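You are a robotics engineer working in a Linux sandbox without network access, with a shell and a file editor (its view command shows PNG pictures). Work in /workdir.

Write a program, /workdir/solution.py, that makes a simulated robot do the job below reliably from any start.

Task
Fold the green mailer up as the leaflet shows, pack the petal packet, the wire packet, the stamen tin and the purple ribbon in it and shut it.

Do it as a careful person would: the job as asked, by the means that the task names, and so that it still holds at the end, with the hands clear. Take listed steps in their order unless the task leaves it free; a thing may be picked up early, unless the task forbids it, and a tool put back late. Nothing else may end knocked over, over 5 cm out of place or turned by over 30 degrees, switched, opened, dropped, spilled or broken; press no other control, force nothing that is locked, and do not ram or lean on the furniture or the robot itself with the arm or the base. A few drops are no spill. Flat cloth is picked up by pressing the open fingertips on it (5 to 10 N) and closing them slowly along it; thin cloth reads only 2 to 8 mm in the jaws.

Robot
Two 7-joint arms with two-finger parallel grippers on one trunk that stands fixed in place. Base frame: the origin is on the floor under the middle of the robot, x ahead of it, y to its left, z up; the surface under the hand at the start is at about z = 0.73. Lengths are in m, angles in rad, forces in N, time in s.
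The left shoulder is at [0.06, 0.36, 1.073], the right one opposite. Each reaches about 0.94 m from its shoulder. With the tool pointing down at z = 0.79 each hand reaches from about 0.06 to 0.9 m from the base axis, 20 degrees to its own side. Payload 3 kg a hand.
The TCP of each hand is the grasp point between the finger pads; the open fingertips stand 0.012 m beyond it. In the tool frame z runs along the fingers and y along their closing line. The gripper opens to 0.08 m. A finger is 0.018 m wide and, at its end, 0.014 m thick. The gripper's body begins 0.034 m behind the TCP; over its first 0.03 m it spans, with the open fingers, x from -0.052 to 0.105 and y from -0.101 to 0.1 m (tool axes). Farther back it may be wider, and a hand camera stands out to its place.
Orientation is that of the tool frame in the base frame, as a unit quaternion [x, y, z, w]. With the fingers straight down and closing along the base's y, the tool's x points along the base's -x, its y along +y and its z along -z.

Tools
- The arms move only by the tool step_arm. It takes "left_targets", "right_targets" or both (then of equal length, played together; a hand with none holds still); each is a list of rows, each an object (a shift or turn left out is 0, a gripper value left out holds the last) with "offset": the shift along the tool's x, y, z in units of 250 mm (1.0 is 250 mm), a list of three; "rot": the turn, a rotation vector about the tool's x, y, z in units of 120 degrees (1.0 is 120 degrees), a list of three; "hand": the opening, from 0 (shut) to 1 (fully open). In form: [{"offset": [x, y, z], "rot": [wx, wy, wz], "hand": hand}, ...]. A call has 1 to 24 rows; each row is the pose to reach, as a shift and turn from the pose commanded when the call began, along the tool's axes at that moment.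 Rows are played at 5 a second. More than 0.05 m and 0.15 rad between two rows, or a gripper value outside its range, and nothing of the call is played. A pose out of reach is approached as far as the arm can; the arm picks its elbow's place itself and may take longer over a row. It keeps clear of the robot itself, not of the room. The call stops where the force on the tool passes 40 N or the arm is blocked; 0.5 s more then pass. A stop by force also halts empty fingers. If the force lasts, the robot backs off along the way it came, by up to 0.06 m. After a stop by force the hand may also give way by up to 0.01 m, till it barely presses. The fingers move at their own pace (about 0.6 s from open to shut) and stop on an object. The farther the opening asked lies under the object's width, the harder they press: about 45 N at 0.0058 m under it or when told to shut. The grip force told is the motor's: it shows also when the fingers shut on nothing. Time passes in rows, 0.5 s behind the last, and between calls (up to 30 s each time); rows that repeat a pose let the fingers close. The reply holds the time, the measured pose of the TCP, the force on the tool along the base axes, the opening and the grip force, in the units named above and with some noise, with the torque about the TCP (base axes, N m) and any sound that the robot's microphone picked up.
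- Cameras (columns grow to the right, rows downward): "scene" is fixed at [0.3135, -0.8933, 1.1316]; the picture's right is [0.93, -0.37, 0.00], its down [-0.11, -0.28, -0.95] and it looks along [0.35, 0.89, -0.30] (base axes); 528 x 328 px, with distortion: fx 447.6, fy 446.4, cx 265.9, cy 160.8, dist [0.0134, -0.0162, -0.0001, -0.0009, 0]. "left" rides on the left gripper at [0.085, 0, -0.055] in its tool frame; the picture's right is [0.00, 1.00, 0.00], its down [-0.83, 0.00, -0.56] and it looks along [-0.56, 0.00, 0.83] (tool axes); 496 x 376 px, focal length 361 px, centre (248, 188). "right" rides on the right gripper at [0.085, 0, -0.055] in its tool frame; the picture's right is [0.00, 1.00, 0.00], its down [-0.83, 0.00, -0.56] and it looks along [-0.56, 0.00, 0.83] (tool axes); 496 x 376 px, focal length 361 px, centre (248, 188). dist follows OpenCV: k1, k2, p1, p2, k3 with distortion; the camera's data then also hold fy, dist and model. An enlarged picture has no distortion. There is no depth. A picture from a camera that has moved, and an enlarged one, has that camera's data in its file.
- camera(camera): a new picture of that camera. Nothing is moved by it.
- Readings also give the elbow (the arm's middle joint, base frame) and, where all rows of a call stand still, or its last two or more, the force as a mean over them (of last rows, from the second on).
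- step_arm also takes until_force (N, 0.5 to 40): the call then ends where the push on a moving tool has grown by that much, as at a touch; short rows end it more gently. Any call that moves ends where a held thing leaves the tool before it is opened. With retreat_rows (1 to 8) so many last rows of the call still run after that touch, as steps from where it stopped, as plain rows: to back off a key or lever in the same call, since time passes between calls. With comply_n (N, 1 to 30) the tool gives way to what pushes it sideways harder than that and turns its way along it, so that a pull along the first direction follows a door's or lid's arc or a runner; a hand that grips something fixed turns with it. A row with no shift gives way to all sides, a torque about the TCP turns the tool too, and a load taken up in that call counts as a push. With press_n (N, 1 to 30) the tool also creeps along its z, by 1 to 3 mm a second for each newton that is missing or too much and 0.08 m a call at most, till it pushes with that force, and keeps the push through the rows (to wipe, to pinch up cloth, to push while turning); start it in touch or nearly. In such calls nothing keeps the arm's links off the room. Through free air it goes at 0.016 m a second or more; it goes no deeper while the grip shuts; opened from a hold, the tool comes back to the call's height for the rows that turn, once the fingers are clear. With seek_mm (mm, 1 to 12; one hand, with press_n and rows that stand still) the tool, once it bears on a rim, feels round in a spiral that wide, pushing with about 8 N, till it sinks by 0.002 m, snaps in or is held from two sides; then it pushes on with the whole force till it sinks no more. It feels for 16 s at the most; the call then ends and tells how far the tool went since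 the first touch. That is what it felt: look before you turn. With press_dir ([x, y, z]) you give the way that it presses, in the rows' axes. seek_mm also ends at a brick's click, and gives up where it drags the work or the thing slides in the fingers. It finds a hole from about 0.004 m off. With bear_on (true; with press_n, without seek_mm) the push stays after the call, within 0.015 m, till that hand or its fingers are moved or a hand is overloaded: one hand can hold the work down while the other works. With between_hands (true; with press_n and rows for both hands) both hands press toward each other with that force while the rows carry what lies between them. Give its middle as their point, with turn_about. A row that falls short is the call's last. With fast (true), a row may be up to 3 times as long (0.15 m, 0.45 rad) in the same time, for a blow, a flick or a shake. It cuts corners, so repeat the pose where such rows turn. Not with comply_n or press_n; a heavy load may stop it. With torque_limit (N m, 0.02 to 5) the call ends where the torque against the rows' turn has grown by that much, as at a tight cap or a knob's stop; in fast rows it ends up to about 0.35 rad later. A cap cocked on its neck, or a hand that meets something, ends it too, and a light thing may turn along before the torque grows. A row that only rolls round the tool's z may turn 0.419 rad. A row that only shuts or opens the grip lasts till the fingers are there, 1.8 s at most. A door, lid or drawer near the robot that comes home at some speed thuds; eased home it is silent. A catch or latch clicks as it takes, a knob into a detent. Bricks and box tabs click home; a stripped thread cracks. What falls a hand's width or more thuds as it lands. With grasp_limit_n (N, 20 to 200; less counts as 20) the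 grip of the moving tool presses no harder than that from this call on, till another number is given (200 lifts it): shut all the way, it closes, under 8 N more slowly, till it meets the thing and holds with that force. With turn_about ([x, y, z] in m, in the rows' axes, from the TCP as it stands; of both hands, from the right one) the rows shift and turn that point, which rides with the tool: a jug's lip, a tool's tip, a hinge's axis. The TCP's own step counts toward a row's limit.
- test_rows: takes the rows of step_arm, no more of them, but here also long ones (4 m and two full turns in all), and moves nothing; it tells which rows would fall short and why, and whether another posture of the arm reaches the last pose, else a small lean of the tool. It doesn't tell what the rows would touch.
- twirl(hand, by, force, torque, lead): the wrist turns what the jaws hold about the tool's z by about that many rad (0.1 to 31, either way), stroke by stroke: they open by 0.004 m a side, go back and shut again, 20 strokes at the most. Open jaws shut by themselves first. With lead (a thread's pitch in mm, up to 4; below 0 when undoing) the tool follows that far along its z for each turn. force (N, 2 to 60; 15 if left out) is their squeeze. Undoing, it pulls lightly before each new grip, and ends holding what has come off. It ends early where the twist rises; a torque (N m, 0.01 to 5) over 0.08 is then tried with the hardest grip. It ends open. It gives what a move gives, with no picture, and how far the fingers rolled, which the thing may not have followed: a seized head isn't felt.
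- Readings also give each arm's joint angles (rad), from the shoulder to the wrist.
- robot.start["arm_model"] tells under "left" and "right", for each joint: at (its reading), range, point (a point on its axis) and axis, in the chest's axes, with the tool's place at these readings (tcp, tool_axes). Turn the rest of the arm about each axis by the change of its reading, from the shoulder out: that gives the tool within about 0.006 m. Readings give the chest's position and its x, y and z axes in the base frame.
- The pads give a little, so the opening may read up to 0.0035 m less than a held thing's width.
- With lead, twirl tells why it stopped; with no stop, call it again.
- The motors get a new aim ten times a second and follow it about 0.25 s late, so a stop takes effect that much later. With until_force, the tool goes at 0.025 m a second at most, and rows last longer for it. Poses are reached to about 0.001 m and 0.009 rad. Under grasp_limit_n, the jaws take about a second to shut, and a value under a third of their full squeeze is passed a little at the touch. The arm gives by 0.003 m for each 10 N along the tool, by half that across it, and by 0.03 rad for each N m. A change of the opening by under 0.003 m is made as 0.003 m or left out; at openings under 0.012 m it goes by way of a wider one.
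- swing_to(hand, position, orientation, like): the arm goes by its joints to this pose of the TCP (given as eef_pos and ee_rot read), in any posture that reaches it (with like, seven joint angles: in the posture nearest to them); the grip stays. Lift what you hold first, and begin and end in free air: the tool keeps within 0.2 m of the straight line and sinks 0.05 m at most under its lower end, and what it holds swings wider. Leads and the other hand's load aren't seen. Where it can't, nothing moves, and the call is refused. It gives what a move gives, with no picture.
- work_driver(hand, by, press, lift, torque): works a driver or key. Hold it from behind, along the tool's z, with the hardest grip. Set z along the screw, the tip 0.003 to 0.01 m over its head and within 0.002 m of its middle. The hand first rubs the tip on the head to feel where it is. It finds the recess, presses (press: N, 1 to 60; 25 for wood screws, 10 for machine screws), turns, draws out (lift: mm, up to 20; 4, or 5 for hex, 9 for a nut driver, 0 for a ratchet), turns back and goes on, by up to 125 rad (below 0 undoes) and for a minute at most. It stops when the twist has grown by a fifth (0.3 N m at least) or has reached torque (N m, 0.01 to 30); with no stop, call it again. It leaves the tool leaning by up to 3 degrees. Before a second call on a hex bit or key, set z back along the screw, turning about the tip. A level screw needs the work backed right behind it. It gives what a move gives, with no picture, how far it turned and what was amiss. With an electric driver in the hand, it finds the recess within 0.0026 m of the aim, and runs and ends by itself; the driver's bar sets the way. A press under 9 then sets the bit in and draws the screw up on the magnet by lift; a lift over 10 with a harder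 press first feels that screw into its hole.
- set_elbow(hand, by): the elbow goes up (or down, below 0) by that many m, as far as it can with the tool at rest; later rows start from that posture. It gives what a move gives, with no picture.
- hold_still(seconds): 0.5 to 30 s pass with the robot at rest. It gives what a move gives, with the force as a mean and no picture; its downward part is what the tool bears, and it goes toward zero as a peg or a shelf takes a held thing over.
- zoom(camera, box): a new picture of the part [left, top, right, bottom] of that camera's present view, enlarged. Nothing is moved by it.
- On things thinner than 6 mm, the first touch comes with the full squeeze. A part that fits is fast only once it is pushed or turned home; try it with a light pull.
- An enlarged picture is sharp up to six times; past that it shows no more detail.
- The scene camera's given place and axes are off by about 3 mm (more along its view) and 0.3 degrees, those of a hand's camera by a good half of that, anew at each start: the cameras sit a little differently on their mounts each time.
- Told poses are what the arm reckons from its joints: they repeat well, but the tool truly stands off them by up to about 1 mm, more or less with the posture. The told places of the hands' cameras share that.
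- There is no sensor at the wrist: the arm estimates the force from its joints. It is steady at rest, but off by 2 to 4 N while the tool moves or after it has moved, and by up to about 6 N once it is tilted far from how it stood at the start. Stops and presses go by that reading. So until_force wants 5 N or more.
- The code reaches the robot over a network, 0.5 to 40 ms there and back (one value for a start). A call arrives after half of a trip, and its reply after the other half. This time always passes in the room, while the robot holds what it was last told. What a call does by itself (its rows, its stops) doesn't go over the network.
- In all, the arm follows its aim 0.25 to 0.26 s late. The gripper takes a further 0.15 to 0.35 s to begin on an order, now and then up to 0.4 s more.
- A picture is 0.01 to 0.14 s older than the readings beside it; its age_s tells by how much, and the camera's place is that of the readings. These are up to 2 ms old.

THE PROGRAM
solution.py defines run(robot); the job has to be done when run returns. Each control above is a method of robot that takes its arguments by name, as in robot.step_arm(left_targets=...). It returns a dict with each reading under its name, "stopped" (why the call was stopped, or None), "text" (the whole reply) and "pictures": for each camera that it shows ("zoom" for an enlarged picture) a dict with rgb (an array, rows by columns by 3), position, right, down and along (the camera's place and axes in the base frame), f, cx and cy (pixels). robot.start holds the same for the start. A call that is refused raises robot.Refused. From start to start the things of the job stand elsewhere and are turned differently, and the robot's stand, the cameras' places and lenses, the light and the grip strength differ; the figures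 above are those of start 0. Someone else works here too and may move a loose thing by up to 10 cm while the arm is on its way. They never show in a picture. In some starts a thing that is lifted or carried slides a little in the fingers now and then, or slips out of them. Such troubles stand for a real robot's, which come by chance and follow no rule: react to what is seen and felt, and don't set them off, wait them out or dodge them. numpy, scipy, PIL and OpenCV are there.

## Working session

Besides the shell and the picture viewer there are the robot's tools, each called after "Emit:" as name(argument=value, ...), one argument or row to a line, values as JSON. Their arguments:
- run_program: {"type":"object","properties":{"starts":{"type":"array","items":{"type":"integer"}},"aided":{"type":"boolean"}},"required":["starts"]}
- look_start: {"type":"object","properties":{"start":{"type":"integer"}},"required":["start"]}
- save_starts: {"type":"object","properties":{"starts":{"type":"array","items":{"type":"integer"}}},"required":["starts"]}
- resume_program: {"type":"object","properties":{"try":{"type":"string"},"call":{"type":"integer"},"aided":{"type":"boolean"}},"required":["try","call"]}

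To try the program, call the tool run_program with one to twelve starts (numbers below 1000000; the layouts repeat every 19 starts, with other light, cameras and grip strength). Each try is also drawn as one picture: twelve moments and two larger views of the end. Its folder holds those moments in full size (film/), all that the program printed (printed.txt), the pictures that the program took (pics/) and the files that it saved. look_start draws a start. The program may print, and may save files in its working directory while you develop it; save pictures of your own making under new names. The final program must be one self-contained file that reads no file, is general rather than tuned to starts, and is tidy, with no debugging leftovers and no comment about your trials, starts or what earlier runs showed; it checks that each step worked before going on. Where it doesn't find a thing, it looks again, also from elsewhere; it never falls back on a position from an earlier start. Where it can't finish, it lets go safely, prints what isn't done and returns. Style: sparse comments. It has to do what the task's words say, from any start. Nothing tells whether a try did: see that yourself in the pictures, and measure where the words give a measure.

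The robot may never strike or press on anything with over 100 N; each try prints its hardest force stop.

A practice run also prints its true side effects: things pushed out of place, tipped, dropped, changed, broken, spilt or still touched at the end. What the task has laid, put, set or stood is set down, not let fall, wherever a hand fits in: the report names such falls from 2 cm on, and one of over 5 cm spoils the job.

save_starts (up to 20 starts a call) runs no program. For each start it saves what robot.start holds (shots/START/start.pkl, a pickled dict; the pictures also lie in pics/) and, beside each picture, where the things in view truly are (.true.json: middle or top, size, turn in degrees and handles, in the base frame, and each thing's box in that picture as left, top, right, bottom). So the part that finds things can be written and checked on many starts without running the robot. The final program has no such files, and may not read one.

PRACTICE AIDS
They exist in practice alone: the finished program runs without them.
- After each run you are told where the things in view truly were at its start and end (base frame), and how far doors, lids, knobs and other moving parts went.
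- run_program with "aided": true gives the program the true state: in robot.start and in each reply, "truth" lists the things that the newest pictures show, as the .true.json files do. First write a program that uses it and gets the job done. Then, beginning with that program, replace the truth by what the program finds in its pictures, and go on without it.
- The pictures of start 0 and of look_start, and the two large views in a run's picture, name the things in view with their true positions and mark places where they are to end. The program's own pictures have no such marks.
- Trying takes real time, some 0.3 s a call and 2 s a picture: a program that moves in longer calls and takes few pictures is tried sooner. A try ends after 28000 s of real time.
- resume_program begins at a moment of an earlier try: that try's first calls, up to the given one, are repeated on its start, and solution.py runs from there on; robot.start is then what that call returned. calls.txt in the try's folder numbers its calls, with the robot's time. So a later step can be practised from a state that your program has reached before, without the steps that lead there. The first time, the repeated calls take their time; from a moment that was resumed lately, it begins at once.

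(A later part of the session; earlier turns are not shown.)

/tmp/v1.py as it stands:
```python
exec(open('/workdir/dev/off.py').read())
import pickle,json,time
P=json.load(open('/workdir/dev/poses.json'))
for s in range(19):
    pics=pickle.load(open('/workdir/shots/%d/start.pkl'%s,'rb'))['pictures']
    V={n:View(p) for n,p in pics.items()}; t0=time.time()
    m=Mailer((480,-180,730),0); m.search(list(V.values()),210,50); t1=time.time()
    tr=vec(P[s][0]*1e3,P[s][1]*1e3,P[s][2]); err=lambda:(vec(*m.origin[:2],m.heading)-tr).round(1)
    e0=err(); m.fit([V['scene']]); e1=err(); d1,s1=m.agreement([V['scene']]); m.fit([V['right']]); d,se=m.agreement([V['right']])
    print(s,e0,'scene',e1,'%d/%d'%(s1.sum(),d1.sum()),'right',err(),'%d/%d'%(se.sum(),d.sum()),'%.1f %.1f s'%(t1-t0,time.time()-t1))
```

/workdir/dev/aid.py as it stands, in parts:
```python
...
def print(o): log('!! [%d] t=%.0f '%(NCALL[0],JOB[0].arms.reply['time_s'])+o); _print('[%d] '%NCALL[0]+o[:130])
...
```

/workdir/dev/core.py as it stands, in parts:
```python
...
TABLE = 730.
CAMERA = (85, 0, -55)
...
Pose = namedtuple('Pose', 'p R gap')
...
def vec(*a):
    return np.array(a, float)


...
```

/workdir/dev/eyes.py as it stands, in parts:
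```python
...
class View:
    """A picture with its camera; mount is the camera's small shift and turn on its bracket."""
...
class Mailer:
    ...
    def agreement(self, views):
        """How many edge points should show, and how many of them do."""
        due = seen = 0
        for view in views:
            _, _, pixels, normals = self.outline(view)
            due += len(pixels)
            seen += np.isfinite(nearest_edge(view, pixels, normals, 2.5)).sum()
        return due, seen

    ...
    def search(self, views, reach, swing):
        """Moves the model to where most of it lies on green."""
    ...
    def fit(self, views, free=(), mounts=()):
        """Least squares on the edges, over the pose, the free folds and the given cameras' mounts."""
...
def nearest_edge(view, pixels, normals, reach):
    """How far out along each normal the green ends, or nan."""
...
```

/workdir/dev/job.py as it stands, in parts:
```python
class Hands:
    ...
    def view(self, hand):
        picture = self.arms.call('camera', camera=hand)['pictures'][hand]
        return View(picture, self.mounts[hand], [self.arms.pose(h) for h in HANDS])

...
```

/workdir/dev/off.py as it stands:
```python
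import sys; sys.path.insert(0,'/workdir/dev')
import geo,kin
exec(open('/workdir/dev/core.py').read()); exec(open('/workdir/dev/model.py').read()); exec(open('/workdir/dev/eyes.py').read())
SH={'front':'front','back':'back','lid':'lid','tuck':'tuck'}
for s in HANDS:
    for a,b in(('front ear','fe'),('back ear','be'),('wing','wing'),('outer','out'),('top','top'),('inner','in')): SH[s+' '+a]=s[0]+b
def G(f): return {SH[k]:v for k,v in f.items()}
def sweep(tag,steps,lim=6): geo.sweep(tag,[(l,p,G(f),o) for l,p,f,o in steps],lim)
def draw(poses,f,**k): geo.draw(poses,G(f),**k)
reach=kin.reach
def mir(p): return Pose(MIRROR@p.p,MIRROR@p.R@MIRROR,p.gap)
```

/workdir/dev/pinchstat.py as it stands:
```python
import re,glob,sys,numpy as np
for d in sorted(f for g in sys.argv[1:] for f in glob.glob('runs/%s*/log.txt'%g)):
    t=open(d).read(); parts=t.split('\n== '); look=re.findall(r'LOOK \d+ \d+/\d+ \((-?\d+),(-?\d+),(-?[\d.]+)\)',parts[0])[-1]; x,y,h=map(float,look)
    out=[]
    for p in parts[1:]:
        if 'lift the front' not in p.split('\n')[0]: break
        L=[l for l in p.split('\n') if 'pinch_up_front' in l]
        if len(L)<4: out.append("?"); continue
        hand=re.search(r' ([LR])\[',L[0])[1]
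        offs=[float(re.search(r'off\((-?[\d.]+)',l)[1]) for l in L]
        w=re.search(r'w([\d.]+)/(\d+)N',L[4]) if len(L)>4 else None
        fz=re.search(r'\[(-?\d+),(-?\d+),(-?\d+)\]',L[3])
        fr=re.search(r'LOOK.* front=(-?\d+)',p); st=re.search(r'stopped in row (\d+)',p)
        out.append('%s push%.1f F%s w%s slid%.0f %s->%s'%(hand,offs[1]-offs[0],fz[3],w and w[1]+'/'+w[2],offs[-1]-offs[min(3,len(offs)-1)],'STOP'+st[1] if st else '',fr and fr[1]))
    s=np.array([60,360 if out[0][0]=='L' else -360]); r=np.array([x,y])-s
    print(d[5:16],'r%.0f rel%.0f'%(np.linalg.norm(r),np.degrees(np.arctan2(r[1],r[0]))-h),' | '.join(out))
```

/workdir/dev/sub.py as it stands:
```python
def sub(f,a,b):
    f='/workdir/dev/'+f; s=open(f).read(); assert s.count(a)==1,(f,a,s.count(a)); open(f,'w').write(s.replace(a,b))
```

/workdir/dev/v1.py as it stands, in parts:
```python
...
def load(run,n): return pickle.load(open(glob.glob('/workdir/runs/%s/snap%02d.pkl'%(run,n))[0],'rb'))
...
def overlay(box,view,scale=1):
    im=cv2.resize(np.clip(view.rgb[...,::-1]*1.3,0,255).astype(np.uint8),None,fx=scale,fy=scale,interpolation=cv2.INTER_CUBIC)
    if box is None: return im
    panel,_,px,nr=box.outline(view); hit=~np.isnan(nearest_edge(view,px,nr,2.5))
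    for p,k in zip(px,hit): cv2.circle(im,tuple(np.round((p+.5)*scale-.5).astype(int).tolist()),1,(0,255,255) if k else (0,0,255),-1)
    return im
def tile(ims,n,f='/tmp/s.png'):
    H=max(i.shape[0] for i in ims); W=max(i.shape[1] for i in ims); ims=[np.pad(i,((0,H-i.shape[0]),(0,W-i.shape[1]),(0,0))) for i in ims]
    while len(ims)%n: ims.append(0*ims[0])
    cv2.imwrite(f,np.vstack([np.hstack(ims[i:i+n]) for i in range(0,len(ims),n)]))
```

```bash
cd /workdir && ls runs/085_start45 runs/085_start45/pics; cat runs/085_start45/calls.txt | cut -c1-200; python3 - <<'E'
import glob,cv2,numpy as np
fs=sorted(glob.glob('/workdir/runs/085_start45/pics/*.png')); print(fs)
ims=[cv2.resize(cv2.imread(f),(496,376)) for f in fs]
while len(ims)%3: ims.append(ims[0]*0)
cv2.imwrite('/workdir/t45.png',np.vstack([np.hstack(ims[i:i+3]) for i in range(0,len(ims),3)]))
E
cat dev/v1.py
```

```text
runs/085_start45:
calls.txt
film
film.png
pics
printed.txt
solution.py

runs/085_start45/pics:
000_left.json
000_left.png
000_right.json
000_right.png
000_scene.json
000_scene.png
001_scene.json
001_scene.png
005_left.json
005_left.png
006_right.json
006_right.png
008_left.json
008_left.png
009_right.json
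009_right.png
012_left.json
012_left.png
013_right.json
013_right.png
1 0.0 s camera
2 4.4 s step_arm
3 5.9 s swing_to
4 5.9 s camera
5 5.9 s camera
6 8.4 s step_arm
7 8.4 s camera
8 8.4 s camera
9 14.9 s step_arm
10 14.9 s camera
11 15.0 s camera
['/workdir/runs/085_start45/pics/000_left.png', '/workdir/runs/085_start45/pics/000_right.png', '/workdir/runs/085_start45/pics/000_scene.png', '/workdir/runs/085_start45/pics/001_scene.png', '/workdir/runs/085_start45/pics/005_left.png', '/workdir/runs/085_start45/pics/006_right.png', '/workdir/runs/085_start45/pics/008_left.png', '/workdir/runs/085_start45/pics/009_right.png', '/workdir/runs/085_start45/pics/012_left.png', '/workdir/runs/085_start45/pics/013_right.png']
exec(open('/workdir/dev/off.py').read())
import pickle,glob,time,sys
def load(run,n): return pickle.load(open(glob.glob('/workdir/runs/%s/snap%02d.pkl'%(run,n))[0],'rb'))
def views_of(s): return [View(p,m,[Pose(*h) for h in hs]) for p,m,hs in s['views']]
def box_of(t):
    b=Mailer(t[0],t[1]); b.folds=dict(t[2]); return b
def true_box(s):
    b=Mailer((*s['pose'][0],TABLE),s['pose'][1]); b.folds.update(s['folds']); return b
def err(box,s):
    c,h=s['pose']; d=turn(UP,-h)[:2,:2]@(box.origin[:2]-c); return '(%.1f,%.1f,%.2f)'%(*d,box.heading-h)
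def overlay(box,view,scale=1):
    im=cv2.resize(np.clip(view.rgb[...,::-1]*1.3,0,255).astype(np.uint8),None,fx=scale,fy=scale,interpolation=cv2.INTER_CUBIC)
    if box is None: return im
    panel,_,px,nr=box.outline(view); hit=~np.isnan(nearest_edge(view,px,nr,2.5))
    for p,k in zip(px,hit): cv2.circle(im,tuple(np.round((p+.5)*scale-.5).astype(int).tolist()),1,(0,255,255) if k else (0,0,255),-1)
    return im
def tile(ims,n,f='/tmp/s.png'):
    H=max(i.shape[0] for i in ims); W=max(i.shape[1] for i in ims); ims=[np.pad(i,((0,H-i.shape[0]),(0,W-i.shape[1]),(0,0))) for i in ims]
    while len(ims)%n: ims.append(0*ims[0])
    cv2.imwrite(f,np.vstack([np.hstack(ims[i:i+n]) for i in range(0,len(ims),n)]))
```

View /workdir/t45.png

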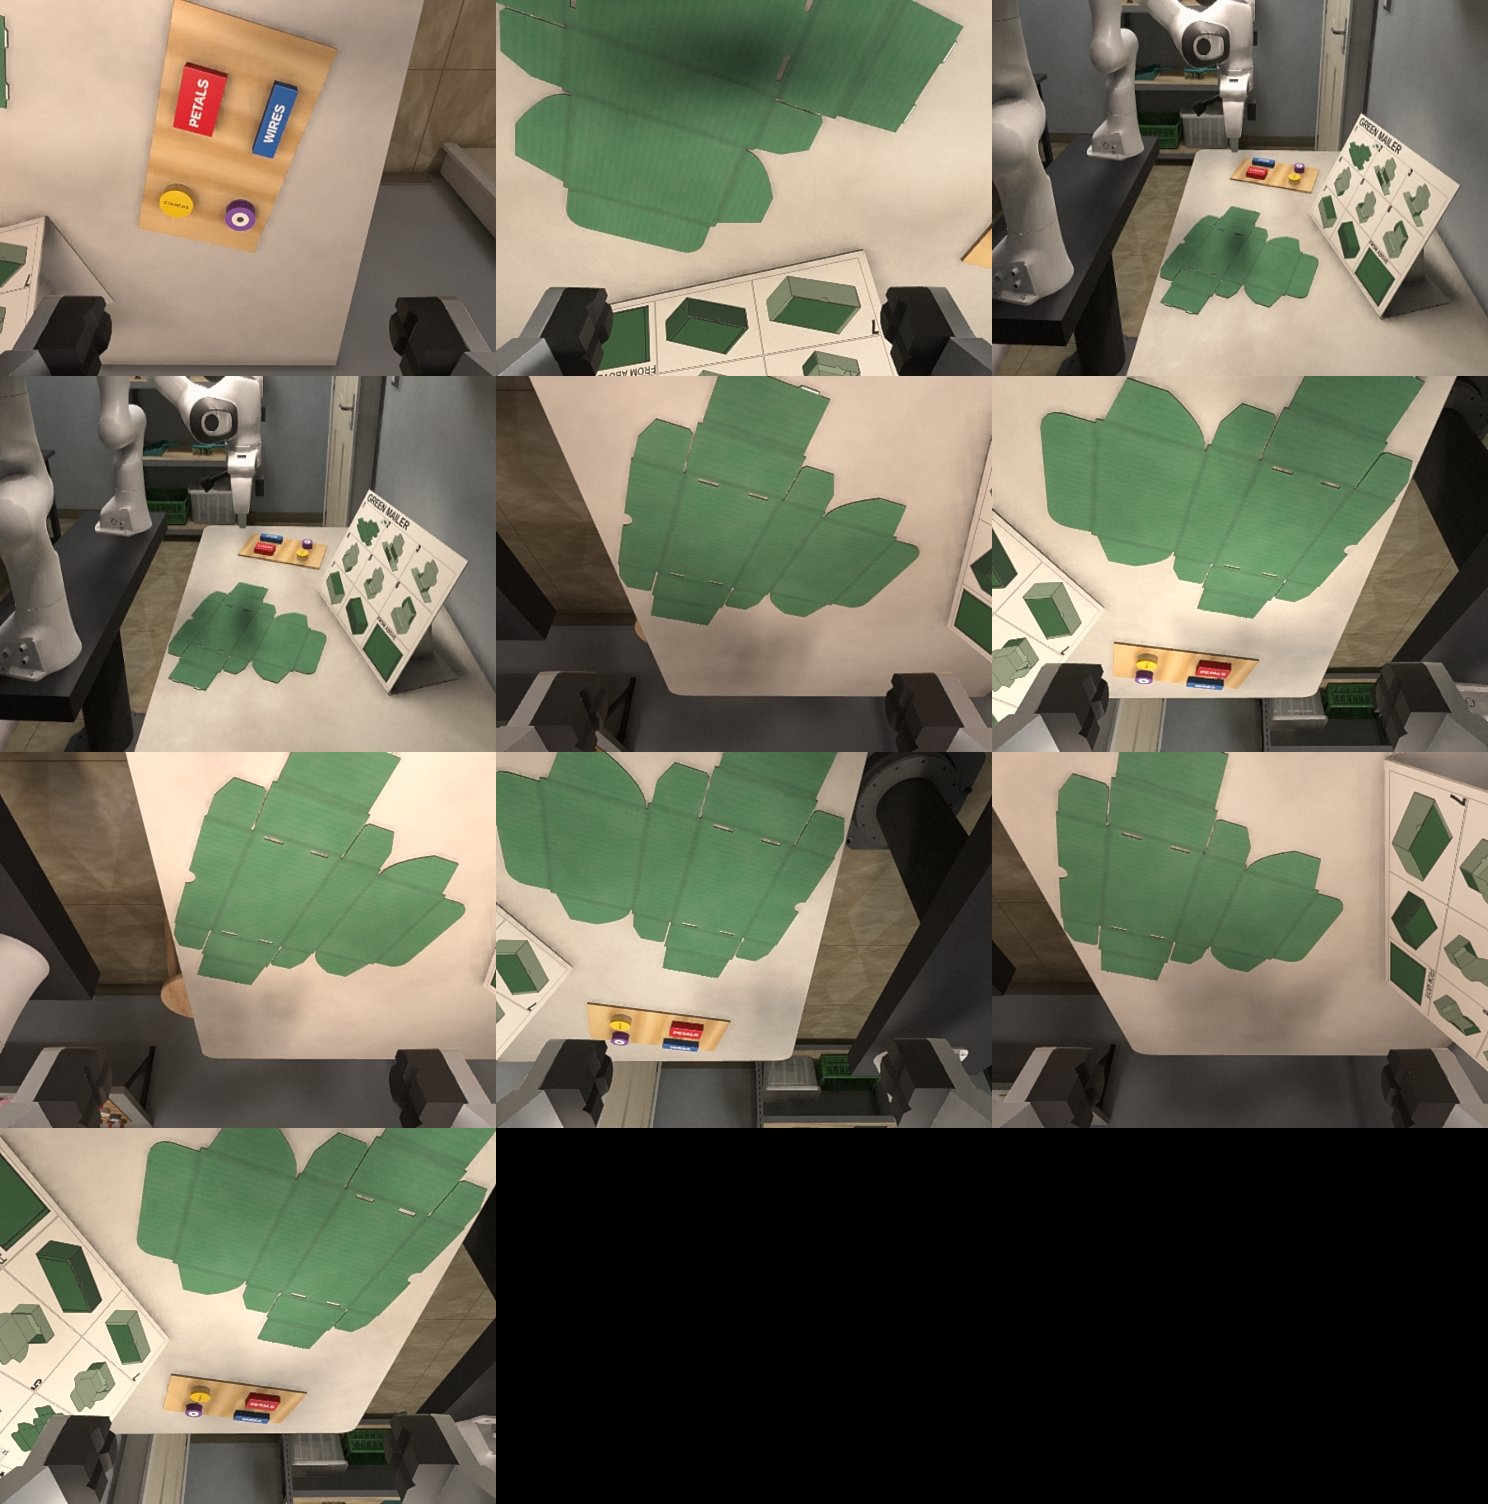

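```bash
cd /workdir && cat dev/off.py; cat runs/085_start45/pics/005_left.json; cat > dev/v6.py <<'E'
exec(open('/workdir/dev/v1.py').read())
import json
def pic(f):
    d=json.load(open(f[:-4]+'.json')); d['rgb']=cv2.imread(f)[...,::-1].copy(); return d
def hand_pose(p):
    R0=np.array([[0,1,0],[-.83,0,-.56],[-.56,0,.83]]); A=np.array([p[k] for k in('right','down','along')]); R=A.T@R0
    return Pose(vec(*p['position'])*1e3-R@vec(*CAMERA),R,80)
def pair(d,fs):
    ps=[pic(d+'/pics/'+f+'.png') for f in fs]; hs=[hand_pose(p) for p in ps]; return [View(p,np.zeros(6),hs) for p in ps]
E
python3 - <<'E'
exec(open('/workdir/dev/v6.py').read())
d='/workdir/runs/085_start45'
b=Mailer((500,-100,TABLE),0); b.search([View(pic(d+'/pics/001_scene.png'))],300,60); print(b.origin,b.heading)
vs=pair(d,['005_left','006_right']); b.fit(vs); print(b.origin,b.heading,b.agreement(vs),[b.agreement([v]) for v in vs])
ims=[overlay(b,v,1.5) for v in vs]
b.fit(vs,mounts=[v.mount for v in vs]); print(b.origin,b.heading,b.agreement(vs),[v.mount.round(1) for v in vs])
tile(ims+[overlay(b,v,1.5) for v in vs],2)
E
```

```text
import sys; sys.path.insert(0,'/workdir/dev')
import geo,kin
exec(open('/workdir/dev/core.py').read()); exec(open('/workdir/dev/model.py').read()); exec(open('/workdir/dev/eyes.py').read())
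SH={'front':'front','back':'back','lid':'lid','tuck':'tuck'}
for s in HANDS:
    for a,b in(('front ear','fe'),('back ear','be'),('wing','wing'),('outer','out'),('top','top'),('inner','in')): SH[s+' '+a]=s[0]+b
def G(f): return {SH[k]:v for k,v in f.items()}
def sweep(tag,steps,lim=6): geo.sweep(tag,[(l,p,G(f),o) for l,p,f,o in steps],lim)
def draw(poses,f,**k): geo.draw(poses,G(f),**k)
reach=kin.reach
def mir(p): return Pose(MIRROR@p.p,MIRROR@p.R@MIRROR,p.gap)
{"position": [0.5369, 0.1158, 1.0595], "right": [1.0, 0.0008, 0.0011], "down": [-0.0003, -0.6338, 0.7734], "along": [0.0013, -0.7734, -0.6338], "f": 360.7, "cx": 248.0, "cy": 188.0, "age_s": 0.035}[ 497. -224.  730.] -19.599999999999987
[ 494.67159534 -231.41549906  730.        ] -19.551617842685 (513, np.int64(331)) [(265, np.int64(192)), (248, np.int64(139))]
[ 494.20069968 -230.07886667  730.        ] -19.303479735021387 (514, np.int64(504)) [array([-1.4, -1.5, -0.5, -1.2,  1.3,  0.6]), array([-1.4, -0.4, -1.4, -0.4,  1.2, -0.1])]
```

View /tmp/s.png

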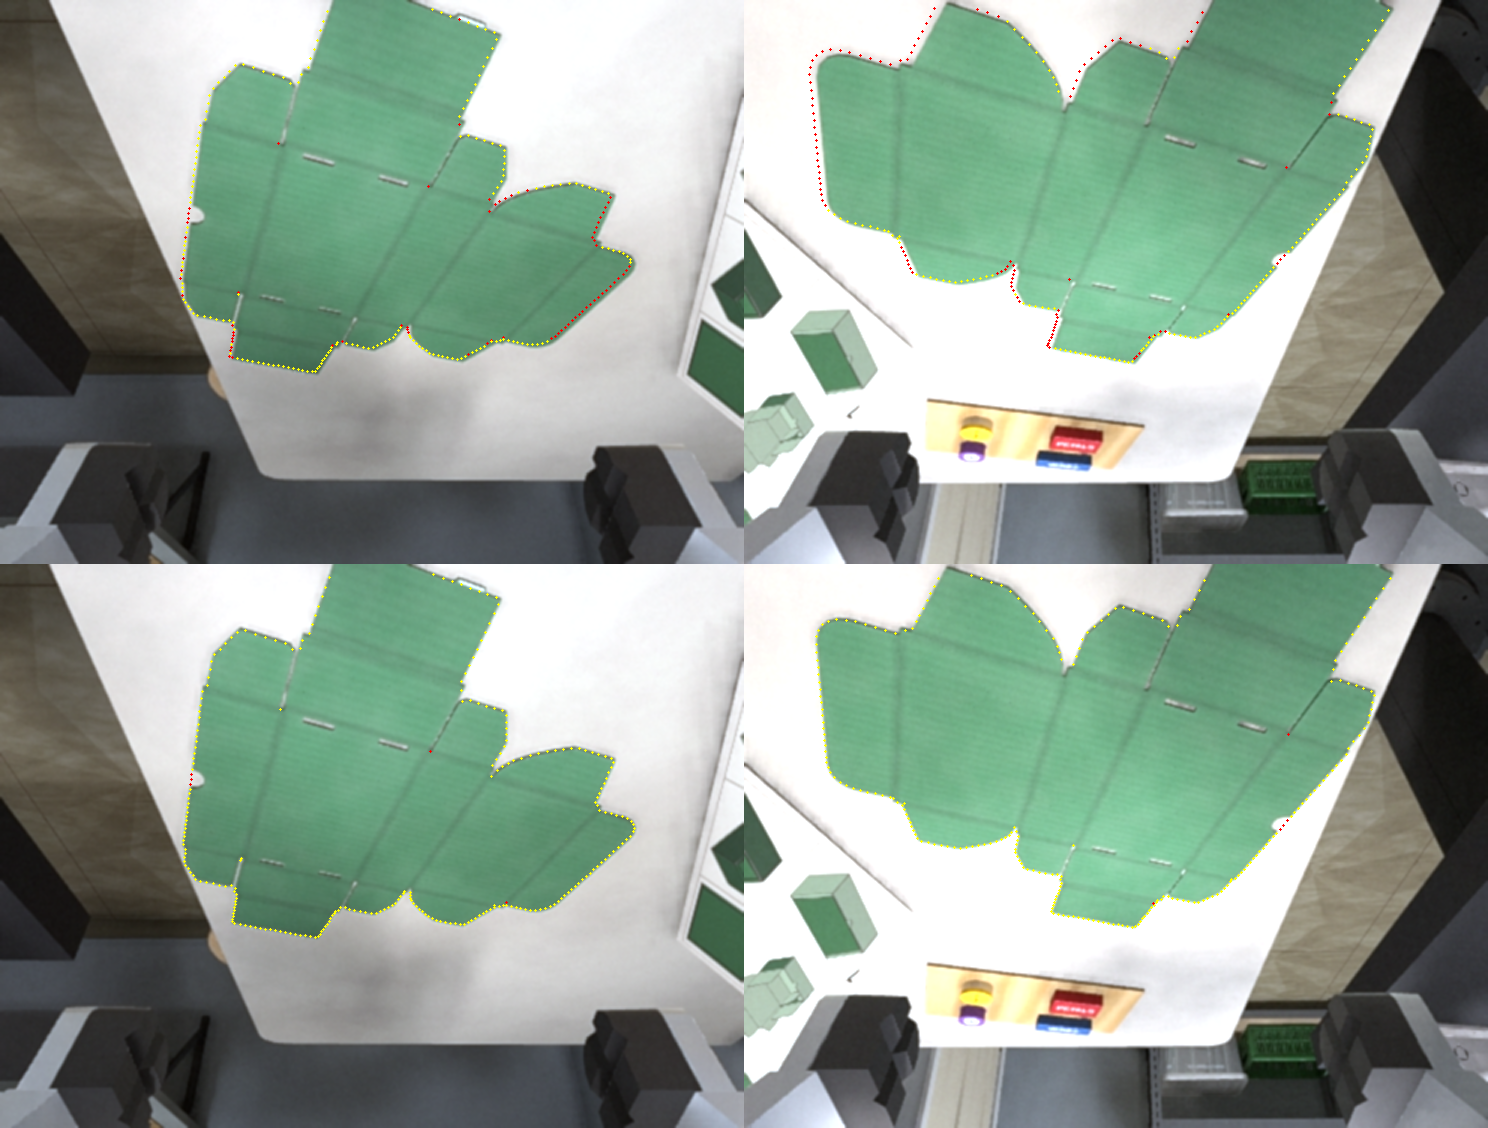

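```bash
cd /workdir && python3 - <<'E'
exec(open('/workdir/dev/sub.py').read())
sub('eyes.py',"""        \"\"\"How many edge points should show, and how many of them do.\"\"\"""","""        \"\"\"How many edge points should show, and how many do; a camera not yet trued up is given more slack.\"\"\"""")
sub('eyes.py',"nearest_edge(view, pixels, normals, 2.5)).sum()","nearest_edge(view, pixels, normals, 2.5 if view.mount.any() else 8)).sum()")
E
python3 - <<'E'
exec(open('/workdir/dev/v6.py').read())
for d in sorted(glob.glob('/workdir/runs/085_*')):
    fs=sorted(f.split('/')[-1][:-4] for f in glob.glob(d+'/pics/*.png')); fs=[f for f in fs if not f.startswith('000')]
    b=Mailer((500,-100,TABLE),0); b.search([View(pic(d+'/pics/'+fs[0]+'.png'))],300,60); o=b.origin.copy()
    vs=pair(d,fs[1:3]); b.fit(vs); a=b.agreement(vs)
    for v in vs: v.mount[0]=1e-6
    a2=b.agreement(vs); print(d[-7:],len(fs),(b.origin-o).round(),'%.2f %.2f'%(a[1]/a[0],a2[1]/a2[0]))
E
dev/b
```

```text
start40 66 [-2. -6.  0.] 0.98 0.82
start41 67 [ -5. -21.   0.] 0.98 0.84
start42 66 [-1.  2.  0.] 0.99 0.98
start43 65 [ -1. -11.   0.] 0.99 0.98
start44 65 [-1. 29.  0.] 0.99 0.92
start45 7 [-2. -7.  0.] 0.97 0.65
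start46 82 [-12.  -9.   0.] 0.97 0.64
start47 65 [-3. -4.  0.] 0.99 0.98
start48 67 [-7. -3.  0.] 0.98 0.97
start49 67 [ 9. -6.  0.] 0.97 0.93
```

Emit:
run_program(
  starts=[45,46],
  aided=true,
)

```text
start 45: the program ran to its end; ended at 634 s after 332 calls; force stops 1, the hardest at 40 N; side effects: none; picture: runs/086_start45/film.png
truly, at the start (base frame, m): green mailer middle [0.493, -0.231, 0.731], turned -109.0 degrees; petal packet middle [0.599, 0.181, 0.745], turned 164.0 degrees; green mailer inside top [0.497, -0.232, 0.733], turned -109.0 degrees; wire packet middle [0.623, 0.262, 0.744], turned 164.0 degrees; stamen tin middle [0.734, 0.141, 0.745], turned 74.0 degrees; purple ribbon middle [0.757, 0.223, 0.745], turned -106.0 degrees; green mailer back wall middle [0.574, -0.259, 0.731], turned to -0.0 degrees (shut 90.0, open 0.0); green mailer left back ear middle [0.612, -0.148, 0.731], turned to 0.0 degrees (shut 90.0, open 0.0); green mailer left outer wall middle [0.535, -0.113, 0.731], turned to -0.0 degrees (shut 90.0, open 0.0); green mailer left wall top middle [0.546, -0.082, 0.731], turned to 0.0 degrees (shut 90.0, open 0.0); green mailer front wall middle [0.413, -0.202, 0.731], turned to 0.0 degrees (shut 90.0, open 0.0); green mailer left front ear middle [0.453, -0.092, 0.731], turned to -0.0 degrees (shut 90.0, open 0.0); green mailer left inner wall middle [0.556, -0.052, 0.731], turned to 0.0 degrees (shut 90.0, open 0.0); green mailer left lid wing middle [0.689, -0.188, 0.731], turned to 0.0 degrees (shut 90.0, open 0.0); green mailer lid middle [0.653, -0.287, 0.731], turned to -0.0 degrees (shut 90.0, open 0.0); green mailer right back ear middle [0.533, -0.369, 0.731], turned to 0.0 degrees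 (shut 90.0, open 0.0)
truly, at the end (base frame, m): green mailer middle [0.51, -0.218, 0.731], turned -91.0 degrees; green mailer right wall top middle [0.509, -0.311, 0.79], turned to 87.1 degrees (shut 90.0, open 0.0); green mailer left wall top middle [0.511, -0.125, 0.789], turned to 93.4 degrees (shut 90.0, open 0.0); green mailer right outer wall middle [0.509, -0.314, 0.761], turned to 89.5 degrees (shut 90.0, open 0.0); green mailer right lid wing middle [0.509, -0.301, 0.767], turned to 92.7 degrees (shut 90.0, open 0.0); green mailer left outer wall middle [0.511, -0.122, 0.761], turned to 89.5 degrees (shut 90.0, open 0.0); green mailer left lid wing middle [0.511, -0.135, 0.768], turned to 93.2 degrees (shut 90.0, open 0.0); green mailer right inner wall middle [0.509, -0.307, 0.761], turned to 92.2 degrees (shut 90.0, open 0.0); green mailer left inner wall middle [0.511, -0.129, 0.761], turned to 85.9 degrees (shut 90.0, open 0.0); green mailer lid middle [0.511, -0.218, 0.789], turned to 89.6 degrees (shut 90.0, open 0.0); green mailer tuck flap middle [0.456, -0.217, 0.762], turned to 90.0 degrees (shut 90.0, open 0.0); green mailer back wall middle [0.566, -0.218, 0.761], turned to 91.2 degrees (shut 90.0, open 0.0); green mailer front wall middle [0.453, -0.217, 0.76], turned to 89.2 degrees (shut 90.0, open 0.0); parts board middle [0.668, 0.202, 0.733], turned 74.0 degrees
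truly, parts that move: green mailer back wall turns from 90 (shut) to 0 (open) degrees: -0 at the start, -0 to 159.8 on the way, 91.2 at the end; green mailer left back ear turns from 90 (shut) to 0 (open) degrees: 0 at the start, -70.5 to 160.4 on the way, 89.5 at the end; green mailer left outer wall turns from 90 (shut) to 0 (open) degrees: -0 at the start, -0 to 90.4 on the way, 89.5 at the end; green mailer left wall top turns from 90 (shut) to 0 (open) degrees: 0 at the start, -0.4 to 98.1 on the way, 93.4 at the end; green mailer front wall turns from 90 (shut) to 0 (open) degrees: 0 at the start, -3 to 142.7 on the way, 89.2 at the end; green mailer left front ear turns from 90 (shut) to 0 (open) degrees: -0 at the start, -17.5 to 147.6 on the way, 89.5 at the end; green mailer left inner wall turns from 90 (shut) to 0 (open) degrees: 0 at the start, 0 to 98.8 on the way, 85.9 at the end; green mailer left lid wing turns from 90 (shut) to 0 (open) degrees: 0 at the start, 0 to 161.8 on the way, 93.2 at the end
[27] trying to lift the front wall: a hand was stopped: stopped in row 1 (right hand): the force on the tool passed its limit at 40 N (
[332] The mailer is folded, packed and shut.

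start 46: the program ran to its end; ended at 721 s after 377 calls; force stops 2, the hardest at 40 N; side effects: none; picture: runs/086_start46/film.png
truly, at the start (base frame, m): green mailer middle [0.517, -0.173, 0.731], turned -104.0 degrees; petal packet middle [0.739, 0.25, 0.745], turned -11.0 degrees; green mailer inside top [0.521, -0.174, 0.733], turned -104.0 degrees; wire packet middle [0.723, 0.167, 0.744], turned -11.0 degrees; stamen tin middle [0.601, 0.276, 0.745], turned -101.0 degrees; purple ribbon middle [0.586, 0.193, 0.745], turned 79.0 degrees; green mailer back wall middle [0.6, -0.194, 0.731], turned to -0.0 degrees (shut 90.0, open 0.0); parts board middle [0.672, 0.222, 0.733], turned -101.0 degrees; green mailer right back ear middle [0.57, -0.308, 0.731], turned to 0.0 degrees (shut 90.0, open 0.0); green mailer lid middle [0.681, -0.215, 0.731], turned to -0.0 degrees (shut 90.0, open 0.0); green mailer right outer wall middle [0.486, -0.294, 0.731], turned to -0.0 degrees (shut 90.0, open 0.0); green mailer right lid wing middle [0.656, -0.318, 0.731], turned to 0.0 degrees (shut 90.0, open 0.0); green mailer left back ear middle [0.628, -0.08, 0.731], turned to 0.0 degrees (shut 90.0, open 0.0); green mailer front wall middle [0.435, -0.152, 0.731], turned to 0.0 degrees (shut 90.0, open 0.0); green mailer right wall top middle [0.478, -0.326, 0.731], turned to 0.0 degrees (shut 90.0, open 0.0); green mailer left outer wall middle [0.548, -0.052, 0.731], turned to -0.0 degrees (shut 90.0, open 0.0)
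truly, at the end (base frame, m): green mailer middle [0.512, -0.219, 0.731], turned -90.0 degrees; green mailer left wall top middle [0.512, -0.126, 0.789], turned to 93.6 degrees (shut 90.0, open 0.0); green mailer right wall top middle [0.513, -0.311, 0.79], turned to 89.0 degrees (shut 90.0, open 0.0); green mailer left outer wall middle [0.512, -0.123, 0.761], turned to 89.5 degrees (shut 90.0, open 0.0); green mailer left lid wing middle [0.512, -0.136, 0.768], turned to 94.7 degrees (shut 90.0, open 0.0); green mailer right outer wall middle [0.513, -0.315, 0.761], turned to 89.5 degrees (shut 90.0, open 0.0); green mailer right lid wing middle [0.512, -0.301, 0.768], turned to 96.1 degrees (shut 90.0, open 0.0); green mailer left inner wall middle [0.512, -0.13, 0.761], turned to 85.7 degrees (shut 90.0, open 0.0); green mailer right inner wall middle [0.513, -0.308, 0.761], turned to 90.3 degrees (shut 90.0, open 0.0); green mailer lid middle [0.513, -0.219, 0.789], turned to 89.3 degrees (shut 90.0, open 0.0); green mailer tuck flap middle [0.458, -0.219, 0.763], turned to 90.3 degrees (shut 90.0, open 0.0); green mailer back wall middle [0.568, -0.219, 0.761], turned to 91.2 degrees (shut 90.0, open 0.0); green mailer front wall middle [0.455, -0.219, 0.76], turned to 89.2 degrees (shut 90.0, open 0.0); parts board middle [0.672, 0.222, 0.733], turned -101.0 degrees
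truly, parts that move: green mailer back wall turns from 90 (shut) to 0 (open) degrees: -0 at the start, -0 to 160.1 on the way, 91.2 at the end; green mailer right back ear turns from 90 (shut) to 0 (open) degrees: 0 at the start, -71.4 to 155.5 on the way, 89.5 at the end; green mailer lid turns from 90 (shut) to 0 (open) degrees: -0 at the start, -4.4 to 89.3 on the way, 89.3 at the end; green mailer right outer wall turns from 90 (shut) to 0 (open) degrees: -0 at the start, -0 to 89.7 on the way, 89.5 at the end; green mailer right lid wing turns from 90 (shut) to 0 (open) degrees: 0 at the start, 0 to 161.5 on the way, 96.1 at the end; green mailer left back ear turns from 90 (shut) to 0 (open) degrees: 0 at the start, -71.4 to 158.1 on the way, 89.5 at the end; green mailer front wall turns from 90 (shut) to 0 (open) degrees: 0 at the start, -1.4 to 143.8 on the way, 89.2 at the end; green mailer right wall top turns from 90 (shut) to 0 (open) degrees: 0 at the start, -0.1 to 97.9 on the way, 89 at the end
[28] trying to lift the front wall: a hand was stopped: stopped in row 5 (right hand): the force on the tool passed its limit at 40 N (
[62] trying to lift the front wall: a hand was stopped: stopped in row 3 (right hand): the force on the tool passed its limit at 40 N (
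[377] The mailer is folded, packed and shut.
```

```bash
cd /workdir && python3 dev/pinchstat.py 086; dev/warn 086; grep -v '^    q' runs/086_start45/log.txt | head -32 | cut -c1-210; grep -v '^    q' runs/086_start46/log.txt | sed -n 1,62p | cut -c1-170
```

```text
086_start45 r453 rel36 R push1.5 F25 wNone slid2 STOP1->2 | R push2.4 F21 w62.8/12 slid0 ->19
086_start46 r495 rel36 R push2.6 F23 w62.6/13 slid4 STOP5->-2 | R push1.9 F21 w60.9/3 slid0 ->-2 | R push1.9 F23 w61.9/8 slid2 STOP3->11 | R push0.6 F21 w61.5/7 slid4 ->22
=== 086_start45 lfw lfw ffw cbw ffw fbw N ht frbe frfe lrs N ht flbe flfe lls N hbtftf ftf flw hbtfrw hbtfrw frw cl N
   [5]look 496/516 (3.5,-0.1,0.1) | pinch_up_front 27 stopped in row 1 (right hand): the force on the tool passed its li | [27] t=33 trying to lift the front wall: a hand was stopped: stopped in row 1 (right ha | [123]look 151/166 (0.8,3.0,-0.1) | [131]look 179/198 (0.7,4.0,-0.1) | [137]look 189/208 (0.0,3.7,0.0) | [159]look 368/449 (0.7,2.0,-0.1) | [213]look 183/196 (-0.1,3.5,0.3) | [232]look 178/194 (0.1,3.2,0.3) | [252]look 184/197 (0.3,3.4,0.2) | [272]look 185/197 (0.0,3.1,0.2) | [332] t=634 The mailer is folded, packed and shut.
=== 086_start46 lfw lfw lfw lfw ffw cbw ffw fbw N ht frbe frfe lrs N ht flbe flfe lls N hbtftf ftf flw hbtfrw hbtfrw frw cl N
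   pinch_up_front 28 stopped in row 5 (right hand): the force on the tool passed its li | [28] t=35 trying to lift the front wall: a hand was stopped: stopped in row 5 (right ha | pinch_up_front 62 stopped in row 3 (right hand): the force on the tool passed its li | [62] t=89 trying to lift the front wall: a hand was stopped: stopped in row 3 (right ha | [377] t=721 The mailer is folded, packed and shut.
    swung right[-0.4, -0.1, 0.1, 2.3, 0.3, 1.1, -2.1]e(0.5,0.1,-0.2|0.24)
[5] LOOK 01 496/516 (496,-232,-19.4) front=6 err(3.5,-0.1,0.1) 
[19] LOOK 02 510/520 (494,-230,-19.4) front=2 err(0.5,1.4,0.0) 
[19] SIGHT 03 petal packet [601.0, 181.0, 744.0] yaw -17 m0.4 h18 err[2.4, -0.3, -0.7]
[19] SIGHT 04 wire packet [629.0, 264.0, 739.0] yaw 163 m0.6 h17 err[6.0, 2.5, -5.5]
[19] SIGHT 05 stamen tin [735.0, 142.0, 745.0] yaw 2 m0.4 h18 err[1.1, 1.1, -0.0]
[19] SIGHT 06 purple ribbon [769.0, 225.0, 739.0] yaw -16 m1.3 h18 err[11.8, 1.6, -5.8]
[19] SIGHT 07 petal packet [606.0, 181.0, 742.0] yaw -17 m0.5 h18 err[6.8, 0.0, -3.2]
[19] SIGHT 08 wire packet [634.0, 265.0, 739.0] yaw 163 m0.9 h17 err[10.9, 2.7, -5.5]
[19] SIGHT 09 stamen tin [737.0, 142.0, 745.0] yaw -2 m0.5 h18 err[2.9, 0.9, -0.0]
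[19] SIGHT 10 purple ribbon [774.0, 225.0, 739.0] yaw 33 m1.9 h18 err[17.2, 2.0, -6.0]
== [19] t=21 lift the front wall
[20]   pinch_up_front t=25 R[0,1,1] off(-0.4,-1.5,-0.0) 
[21]   press t=25 R[0,1,0] off(-0.4,-1.5,-0.0) 
[22]   press t=26 R[0,0,-1] off(-0.4,-1.5,-0.0) 
[23]   press t=27 R[4,1,10] off(-0.4,-1.5,-0.0) 
[24]   pinch_up_front t=30 R[-1,-1,0] off(1.1,-1.2,0.0) 
[25]   pinch_up_front t=32 R[-3,-1,25] off(1.1,-1.2,0.0) 
[26]   pinch_up_front t=32 R[-2,-2,25] off(1.1,-1.2,0.0) 
    > 27 stopped in row 1 (right hand): the force on the tool passed its limit at 40 N (the readings are from after the stop); the commanded pose is now the measured one
[27]   pinch_up_front t=33 R[-1,1,1] off(3.1,-1.8,0.2) 
!! [27] t=33 trying to lift the front wall: a hand was stopped: stopped in row 1 (right hand): the force on the tool passed its limit at 40 N (the reading
[28]   back_off t=35 R[-1,-1,0]e(-0.2,-0.6,-1.8|0.8) off(3.1,-1.8,0.2) 
[29]   back_off t=36 R[0,-1,-2]e(0.5,-1.0,-1.9|0.9) off(3.1,-1.8,0.2) 
[32] LOOK 11 511/522 (497,-231,-19.1) front=2 err(0.5,1.1,0.0) 
== [32] t=39 lift the front wall
[33]   pinch_up_front t=42 R[-1,0,2]e(0.5,1.6,1.5|0.4) off(-0.5,-1.1,-0.0) 
[34]   press t=43 R[0,1,0]e(1.0,1.2,1.2|0.4) off(-0.5,-1.1,-0.0) 
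[35]   press t=44 R[1,1,0]e(0.7,1.1,0.8|0.4) off(-0.5,-1.1,-0.0) 
[36]   press t=45 R[3,1,7] off(-0.5,-1.1,-0.0) 
[37]   pinch_up_front t=47 R[-2,1,1]e(0.2,1.1,1.1|0.4) off(1.9,-1.3,0.3) 
[38]   pinch_up_front t=49 R[-3,-3,21] off(1.9,-1.2,0.3) 
[4] LOOK 01 513/518 (519,-174,-14.3) front=-4 err(1.7,-0.7,-0.0) 
[18] LOOK 02 498/512 (518,-173,-14.2)  err(0.5,-0.2,0.0) 
[18] SIGHT 03 petal packet [743.0, 252.0, 739.0] yaw -11 m0.5 h18 err[4.1, 1.7, -6.0]
[18] SIGHT 04 wire packet [728.0, 167.0, 739.0] yaw 169 m0.9 h17 err[4.7, -0.4, -5.5]
[18] SIGHT 05 stamen tin [600.0, 277.0, 745.0] yaw -15 m0.3 h18 err[-1.3, 0.7, -0.0]
[18] SIGHT 06 purple ribbon [587.0, 193.0, 741.0] yaw -8 m0.4 h18 err[0.6, 0.1, -3.7]
[18] SIGHT 07 petal packet [745.0, 252.0, 739.0] yaw 169 m0.6 h18 err[6.0, 2.1, -6.0]
[18] SIGHT 08 wire packet [730.0, 167.0, 739.0] yaw 170 m0.9 h17 err[6.5, 0.1, -5.5]
[18] SIGHT 09 stamen tin [600.0, 277.0, 745.0] yaw -4 m0.5 h18 err[-1.2, 1.1, -0.0]
[18] SIGHT 10 purple ribbon [590.0, 193.0, 739.0] yaw -18 m0.8 h18 err[4.4, 0.4, -5.9]
== [18] t=20 lift the front wall
[19]   pinch_up_front t=24 R[0,1,1] off(-0.6,0.2,-0.0) 
[20]   press t=24 R[0,1,0] off(-0.6,0.2,-0.0) 
[21]   press t=25 R[0,1,0] off(-0.6,0.2,-0.0) 
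[22]   press t=26 R[0,0,5]e(0.5,0.5,1.6|0.3) off(-0.4,0.2,-0.1) 
[23]   press t=27 R[0,1,7] off(-0.4,0.2,-0.1) 
[24]   pinch_up_front t=30 R[0,0,-1] off(2.0,0.4,0.2) 
[25]   pinch_up_front t=32 R[-2,0,20] off(2.0,0.5,0.2) 
[26]   pinch_up_front t=32 R[-3,-1,23] off(2.0,0.5,0.2) 
[27]   pinch_up_front t=34 R[-4,0,22]w62.6/13N off(2.0,0.5,0.2) 
    > 28 stopped in row 5 (right hand): the force on the tool passed its limit at 40 N (the readings are from after the stop); the commanded pose is now the measured one
[28]   pinch_up_front t=35 R[-1,1,5] off(5.5,0.3,0.1) 
!! [28] t=35 trying to lift the front wall: a hand was stopped: stopped in row 5 (right hand): the force on the tool passed its limit at 40 N (the reading
[29]   back_off t=37 R[1,-1,0] off(9.2,1.0,0.3) 
[30]   back_off t=38 R[1,1,-1] off(9.2,1.0,0.3) 
[33] LOOK 11 498/511 (527,-175,-13.9) front=-2 err(0.4,0.3,0.0) 
== [33] t=41 lift the front wall
[34]   pinch_up_front t=44 R[0,0,0]e(0.6,2.3,0.4|0.1) off(-0.5,-0.2,-0.1) 
[35]   press t=45 R[0,0,0]e(1.0,1.6,0.2|0.1) off(-0.5,-0.2,-0.1) 
[36]   press t=45 R[1,1,0]e(1.1,1.1,0.7|0.1) off(-0.5,-0.2,-0.1) 
[37]   press t=46 R[0,0,2]e(0.6,1.9,0.9|0.1) off(-0.5,-0.2,-0.1) 
[38]   press t=47 R[1,2,6] off(-0.5,-0.2,-0.1) 
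[39]   pinch_up_front t=49 R[0,1,-1] off(1.4,-0.0,0.0) 
[40]   pinch_up_front t=51 R[-2,1,21] off(1.7,0.1,0.0) 
[41]   pinch_up_front t=52 R[-2,1,21] off(1.7,0.1,0.0) 
[42]   pinch_up_front t=53 R[-4,0,22]w60.9/3N off(2.5,-0.0,0.0) 
[43]   pinch_up_front t=55 R[-4,2,21] off(1.8,-0.3,-0.1) 
[45]   pinch_up_front t=62 R[0,0,0] off(2.1,-0.9,-0.1) 
[46]   pinch_up_front t=63 R[0,0,0] off(2.1,-0.9,-0.1) 
    swung right[-0.7, -0.0, 0.5, 2.2, 0.3, 1.1, -2.0]e(-0.2,-0.1,0.1|0.33)
[50] LOOK 12 498/511 (530,-176,-13.9) front=-2 err(0.6,0.1,0.0) 
== [50] t=68 lift the front wall
[51]   pinch_up_front t=72 R[0,1,0] off(-0.6,-0.0,-0.0) 
[52]   press t=72 R[0,0,0] off(-0.6,-0.0,-0.0) 
    twisted right[-0.0, 0.5, 0.3, 2.6, -1.0, 0.2, -0.1]
[53]   press t=73 R[1,1,2] off(-0.6,-0.0,-0.0) 
    twisted right[-0.0, 0.5, 0.3, 2.6, -1.0, 0.2, -0.1]
[54]   press t=74 R[2,-1,4] off(-0.6,-0.0,-0.0) 
    twisted right[-0.0, 0.5, 0.3, 2.6, -1.0, 0.2, -0.1]
[55]   press t=75 R[3,1,9] off(-0.6,-0.0,-0.0) 
[56]   pinch_up_front t=77 R[-1,1,0] off(1.3,0.0,0.1) 
[57]   pinch_up_front t=79 R[-1,1,23] off(1.3,0.0,0.1) 
[58]   pinch_up_front t=80 R[-1,1,23] off(1.3,0.0,0.1) 
[59]   pinch_up_front t=81 R[-5,0,24]w61.9/8N off(1.3,0.0,0.1) 
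[60]   pinch_up_front t=83 R[-6,-1,25]w56.4/12N off(2.2,-0.2,0.2) front=35
    > 62 stopped in row 3 (right hand): the force on the tool passed its limit at 40 N (the readings are from after the stop); the commanded pose is now the measured one
[62]   pinch_up_front t=89 R[-1,1,2] off(2.9,-0.0,0.2) front=15
!! [62] t=89 trying to lift the front wall: a hand was stopped: stopped in row 3 (right hand): the force on the tool passed its limit at 40 N (the reading
[63]   back_off t=90 R[-1,1,1] off(6.9,0.6,0.4) 
[64]   back_off t=91 R[-1,0,0] off(6.9,0.6,0.4) 
    swung right[-0.4, -0.0, 0.2, 2.2, 0.3, 1.0, -2.0]e(0.3,0.3,-0.0|0.19)
[68] LOOK 13 496/509 (537,-177,-13.4) front=11 err(0.8,0.1,0.1) 
```

```bash
cd /workdir && cat dev/v4.py; ls runs/086_start45/pics | grep png | head -24 | tr '\n' ' '; nproc; head -20 runs/086_start45/calls.txt | tr '\n' ';'
```

```text
# replay all looks of some runs: v4.py GLOB [GLOB...]
exec(open('/workdir/dev/v1.py').read())
from multiprocessing import Pool
def short(n): return ''.join(w[0] for w in n.split()) if ' ' in n else n
def one(f):
    s=pickle.load(open(f,'rb'))
    if s['tag']!='look' or s['pose'][0] is None: return
    v=views_of(s); p=box_of(s['prior']); t0=time.time(); b=p.refound(v,s['doubtful']); tag=f.split('/')[-2]+':'+f.split('snap')[1][:-4]
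    if b is None: return tag+' LOST',time.time()-t0
    bad=['%s:%.0f/%.0f'%(short(n),b.folds[n],a) for n,a in s['folds'].items() if s['live'][n] and abs(a-b.folds[n])>7]
    e=eval(err(b,s))
    return (tag+' '+str(e)+' '+' '.join(bad) if bad or max(map(abs,e[:2]))>3 or abs(e[2])>1 else ''),time.time()-t0
if __name__=='__main__':
    fs=sorted(f for g in sys.argv[1:] for f in glob.glob('/workdir/runs/%s*/snap*.pkl'%g))
    cv2.setNumThreads(1); r=[x for x in Pool(8).map(one,fs,1) if x]
    print(len(r),'looks, mean %.2f s'%np.mean([t for _,t in r])); print('\n'.join(x for x,_ in r if x))
000_left.png 000_right.png 000_scene.png 001_scene.png 005_left.png 006_right.png 007_left.png 008_right.png 010_left.png 013_left.png 015_right.png 018_right.png 019_left.png 021_left.png 022_right.png 037_left.png 038_right.png 057_left.png 058_right.png 074_left.png 075_right.png 100_left.png 101_right.png 117_left.png 2
1 0.0 s camera;2 4.4 s step_arm;3 5.9 s swing_to;4 6.0 s camera;5 6.0 s camera;6 6.2 s camera;7 6.2 s camera;8 9.7 s step_arm;9 9.7 s camera;10 11.4 s step_arm;11 11.5 s camera;12 15.0 s step_arm;13 15.0 s camera;14 18.5 s step_arm;15 18.5 s camera;16 18.5 s camera;17 21.1 s step_arm;18 21.1 s camera;19 21.1 s camera;20 24.7 s step_arm;
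```

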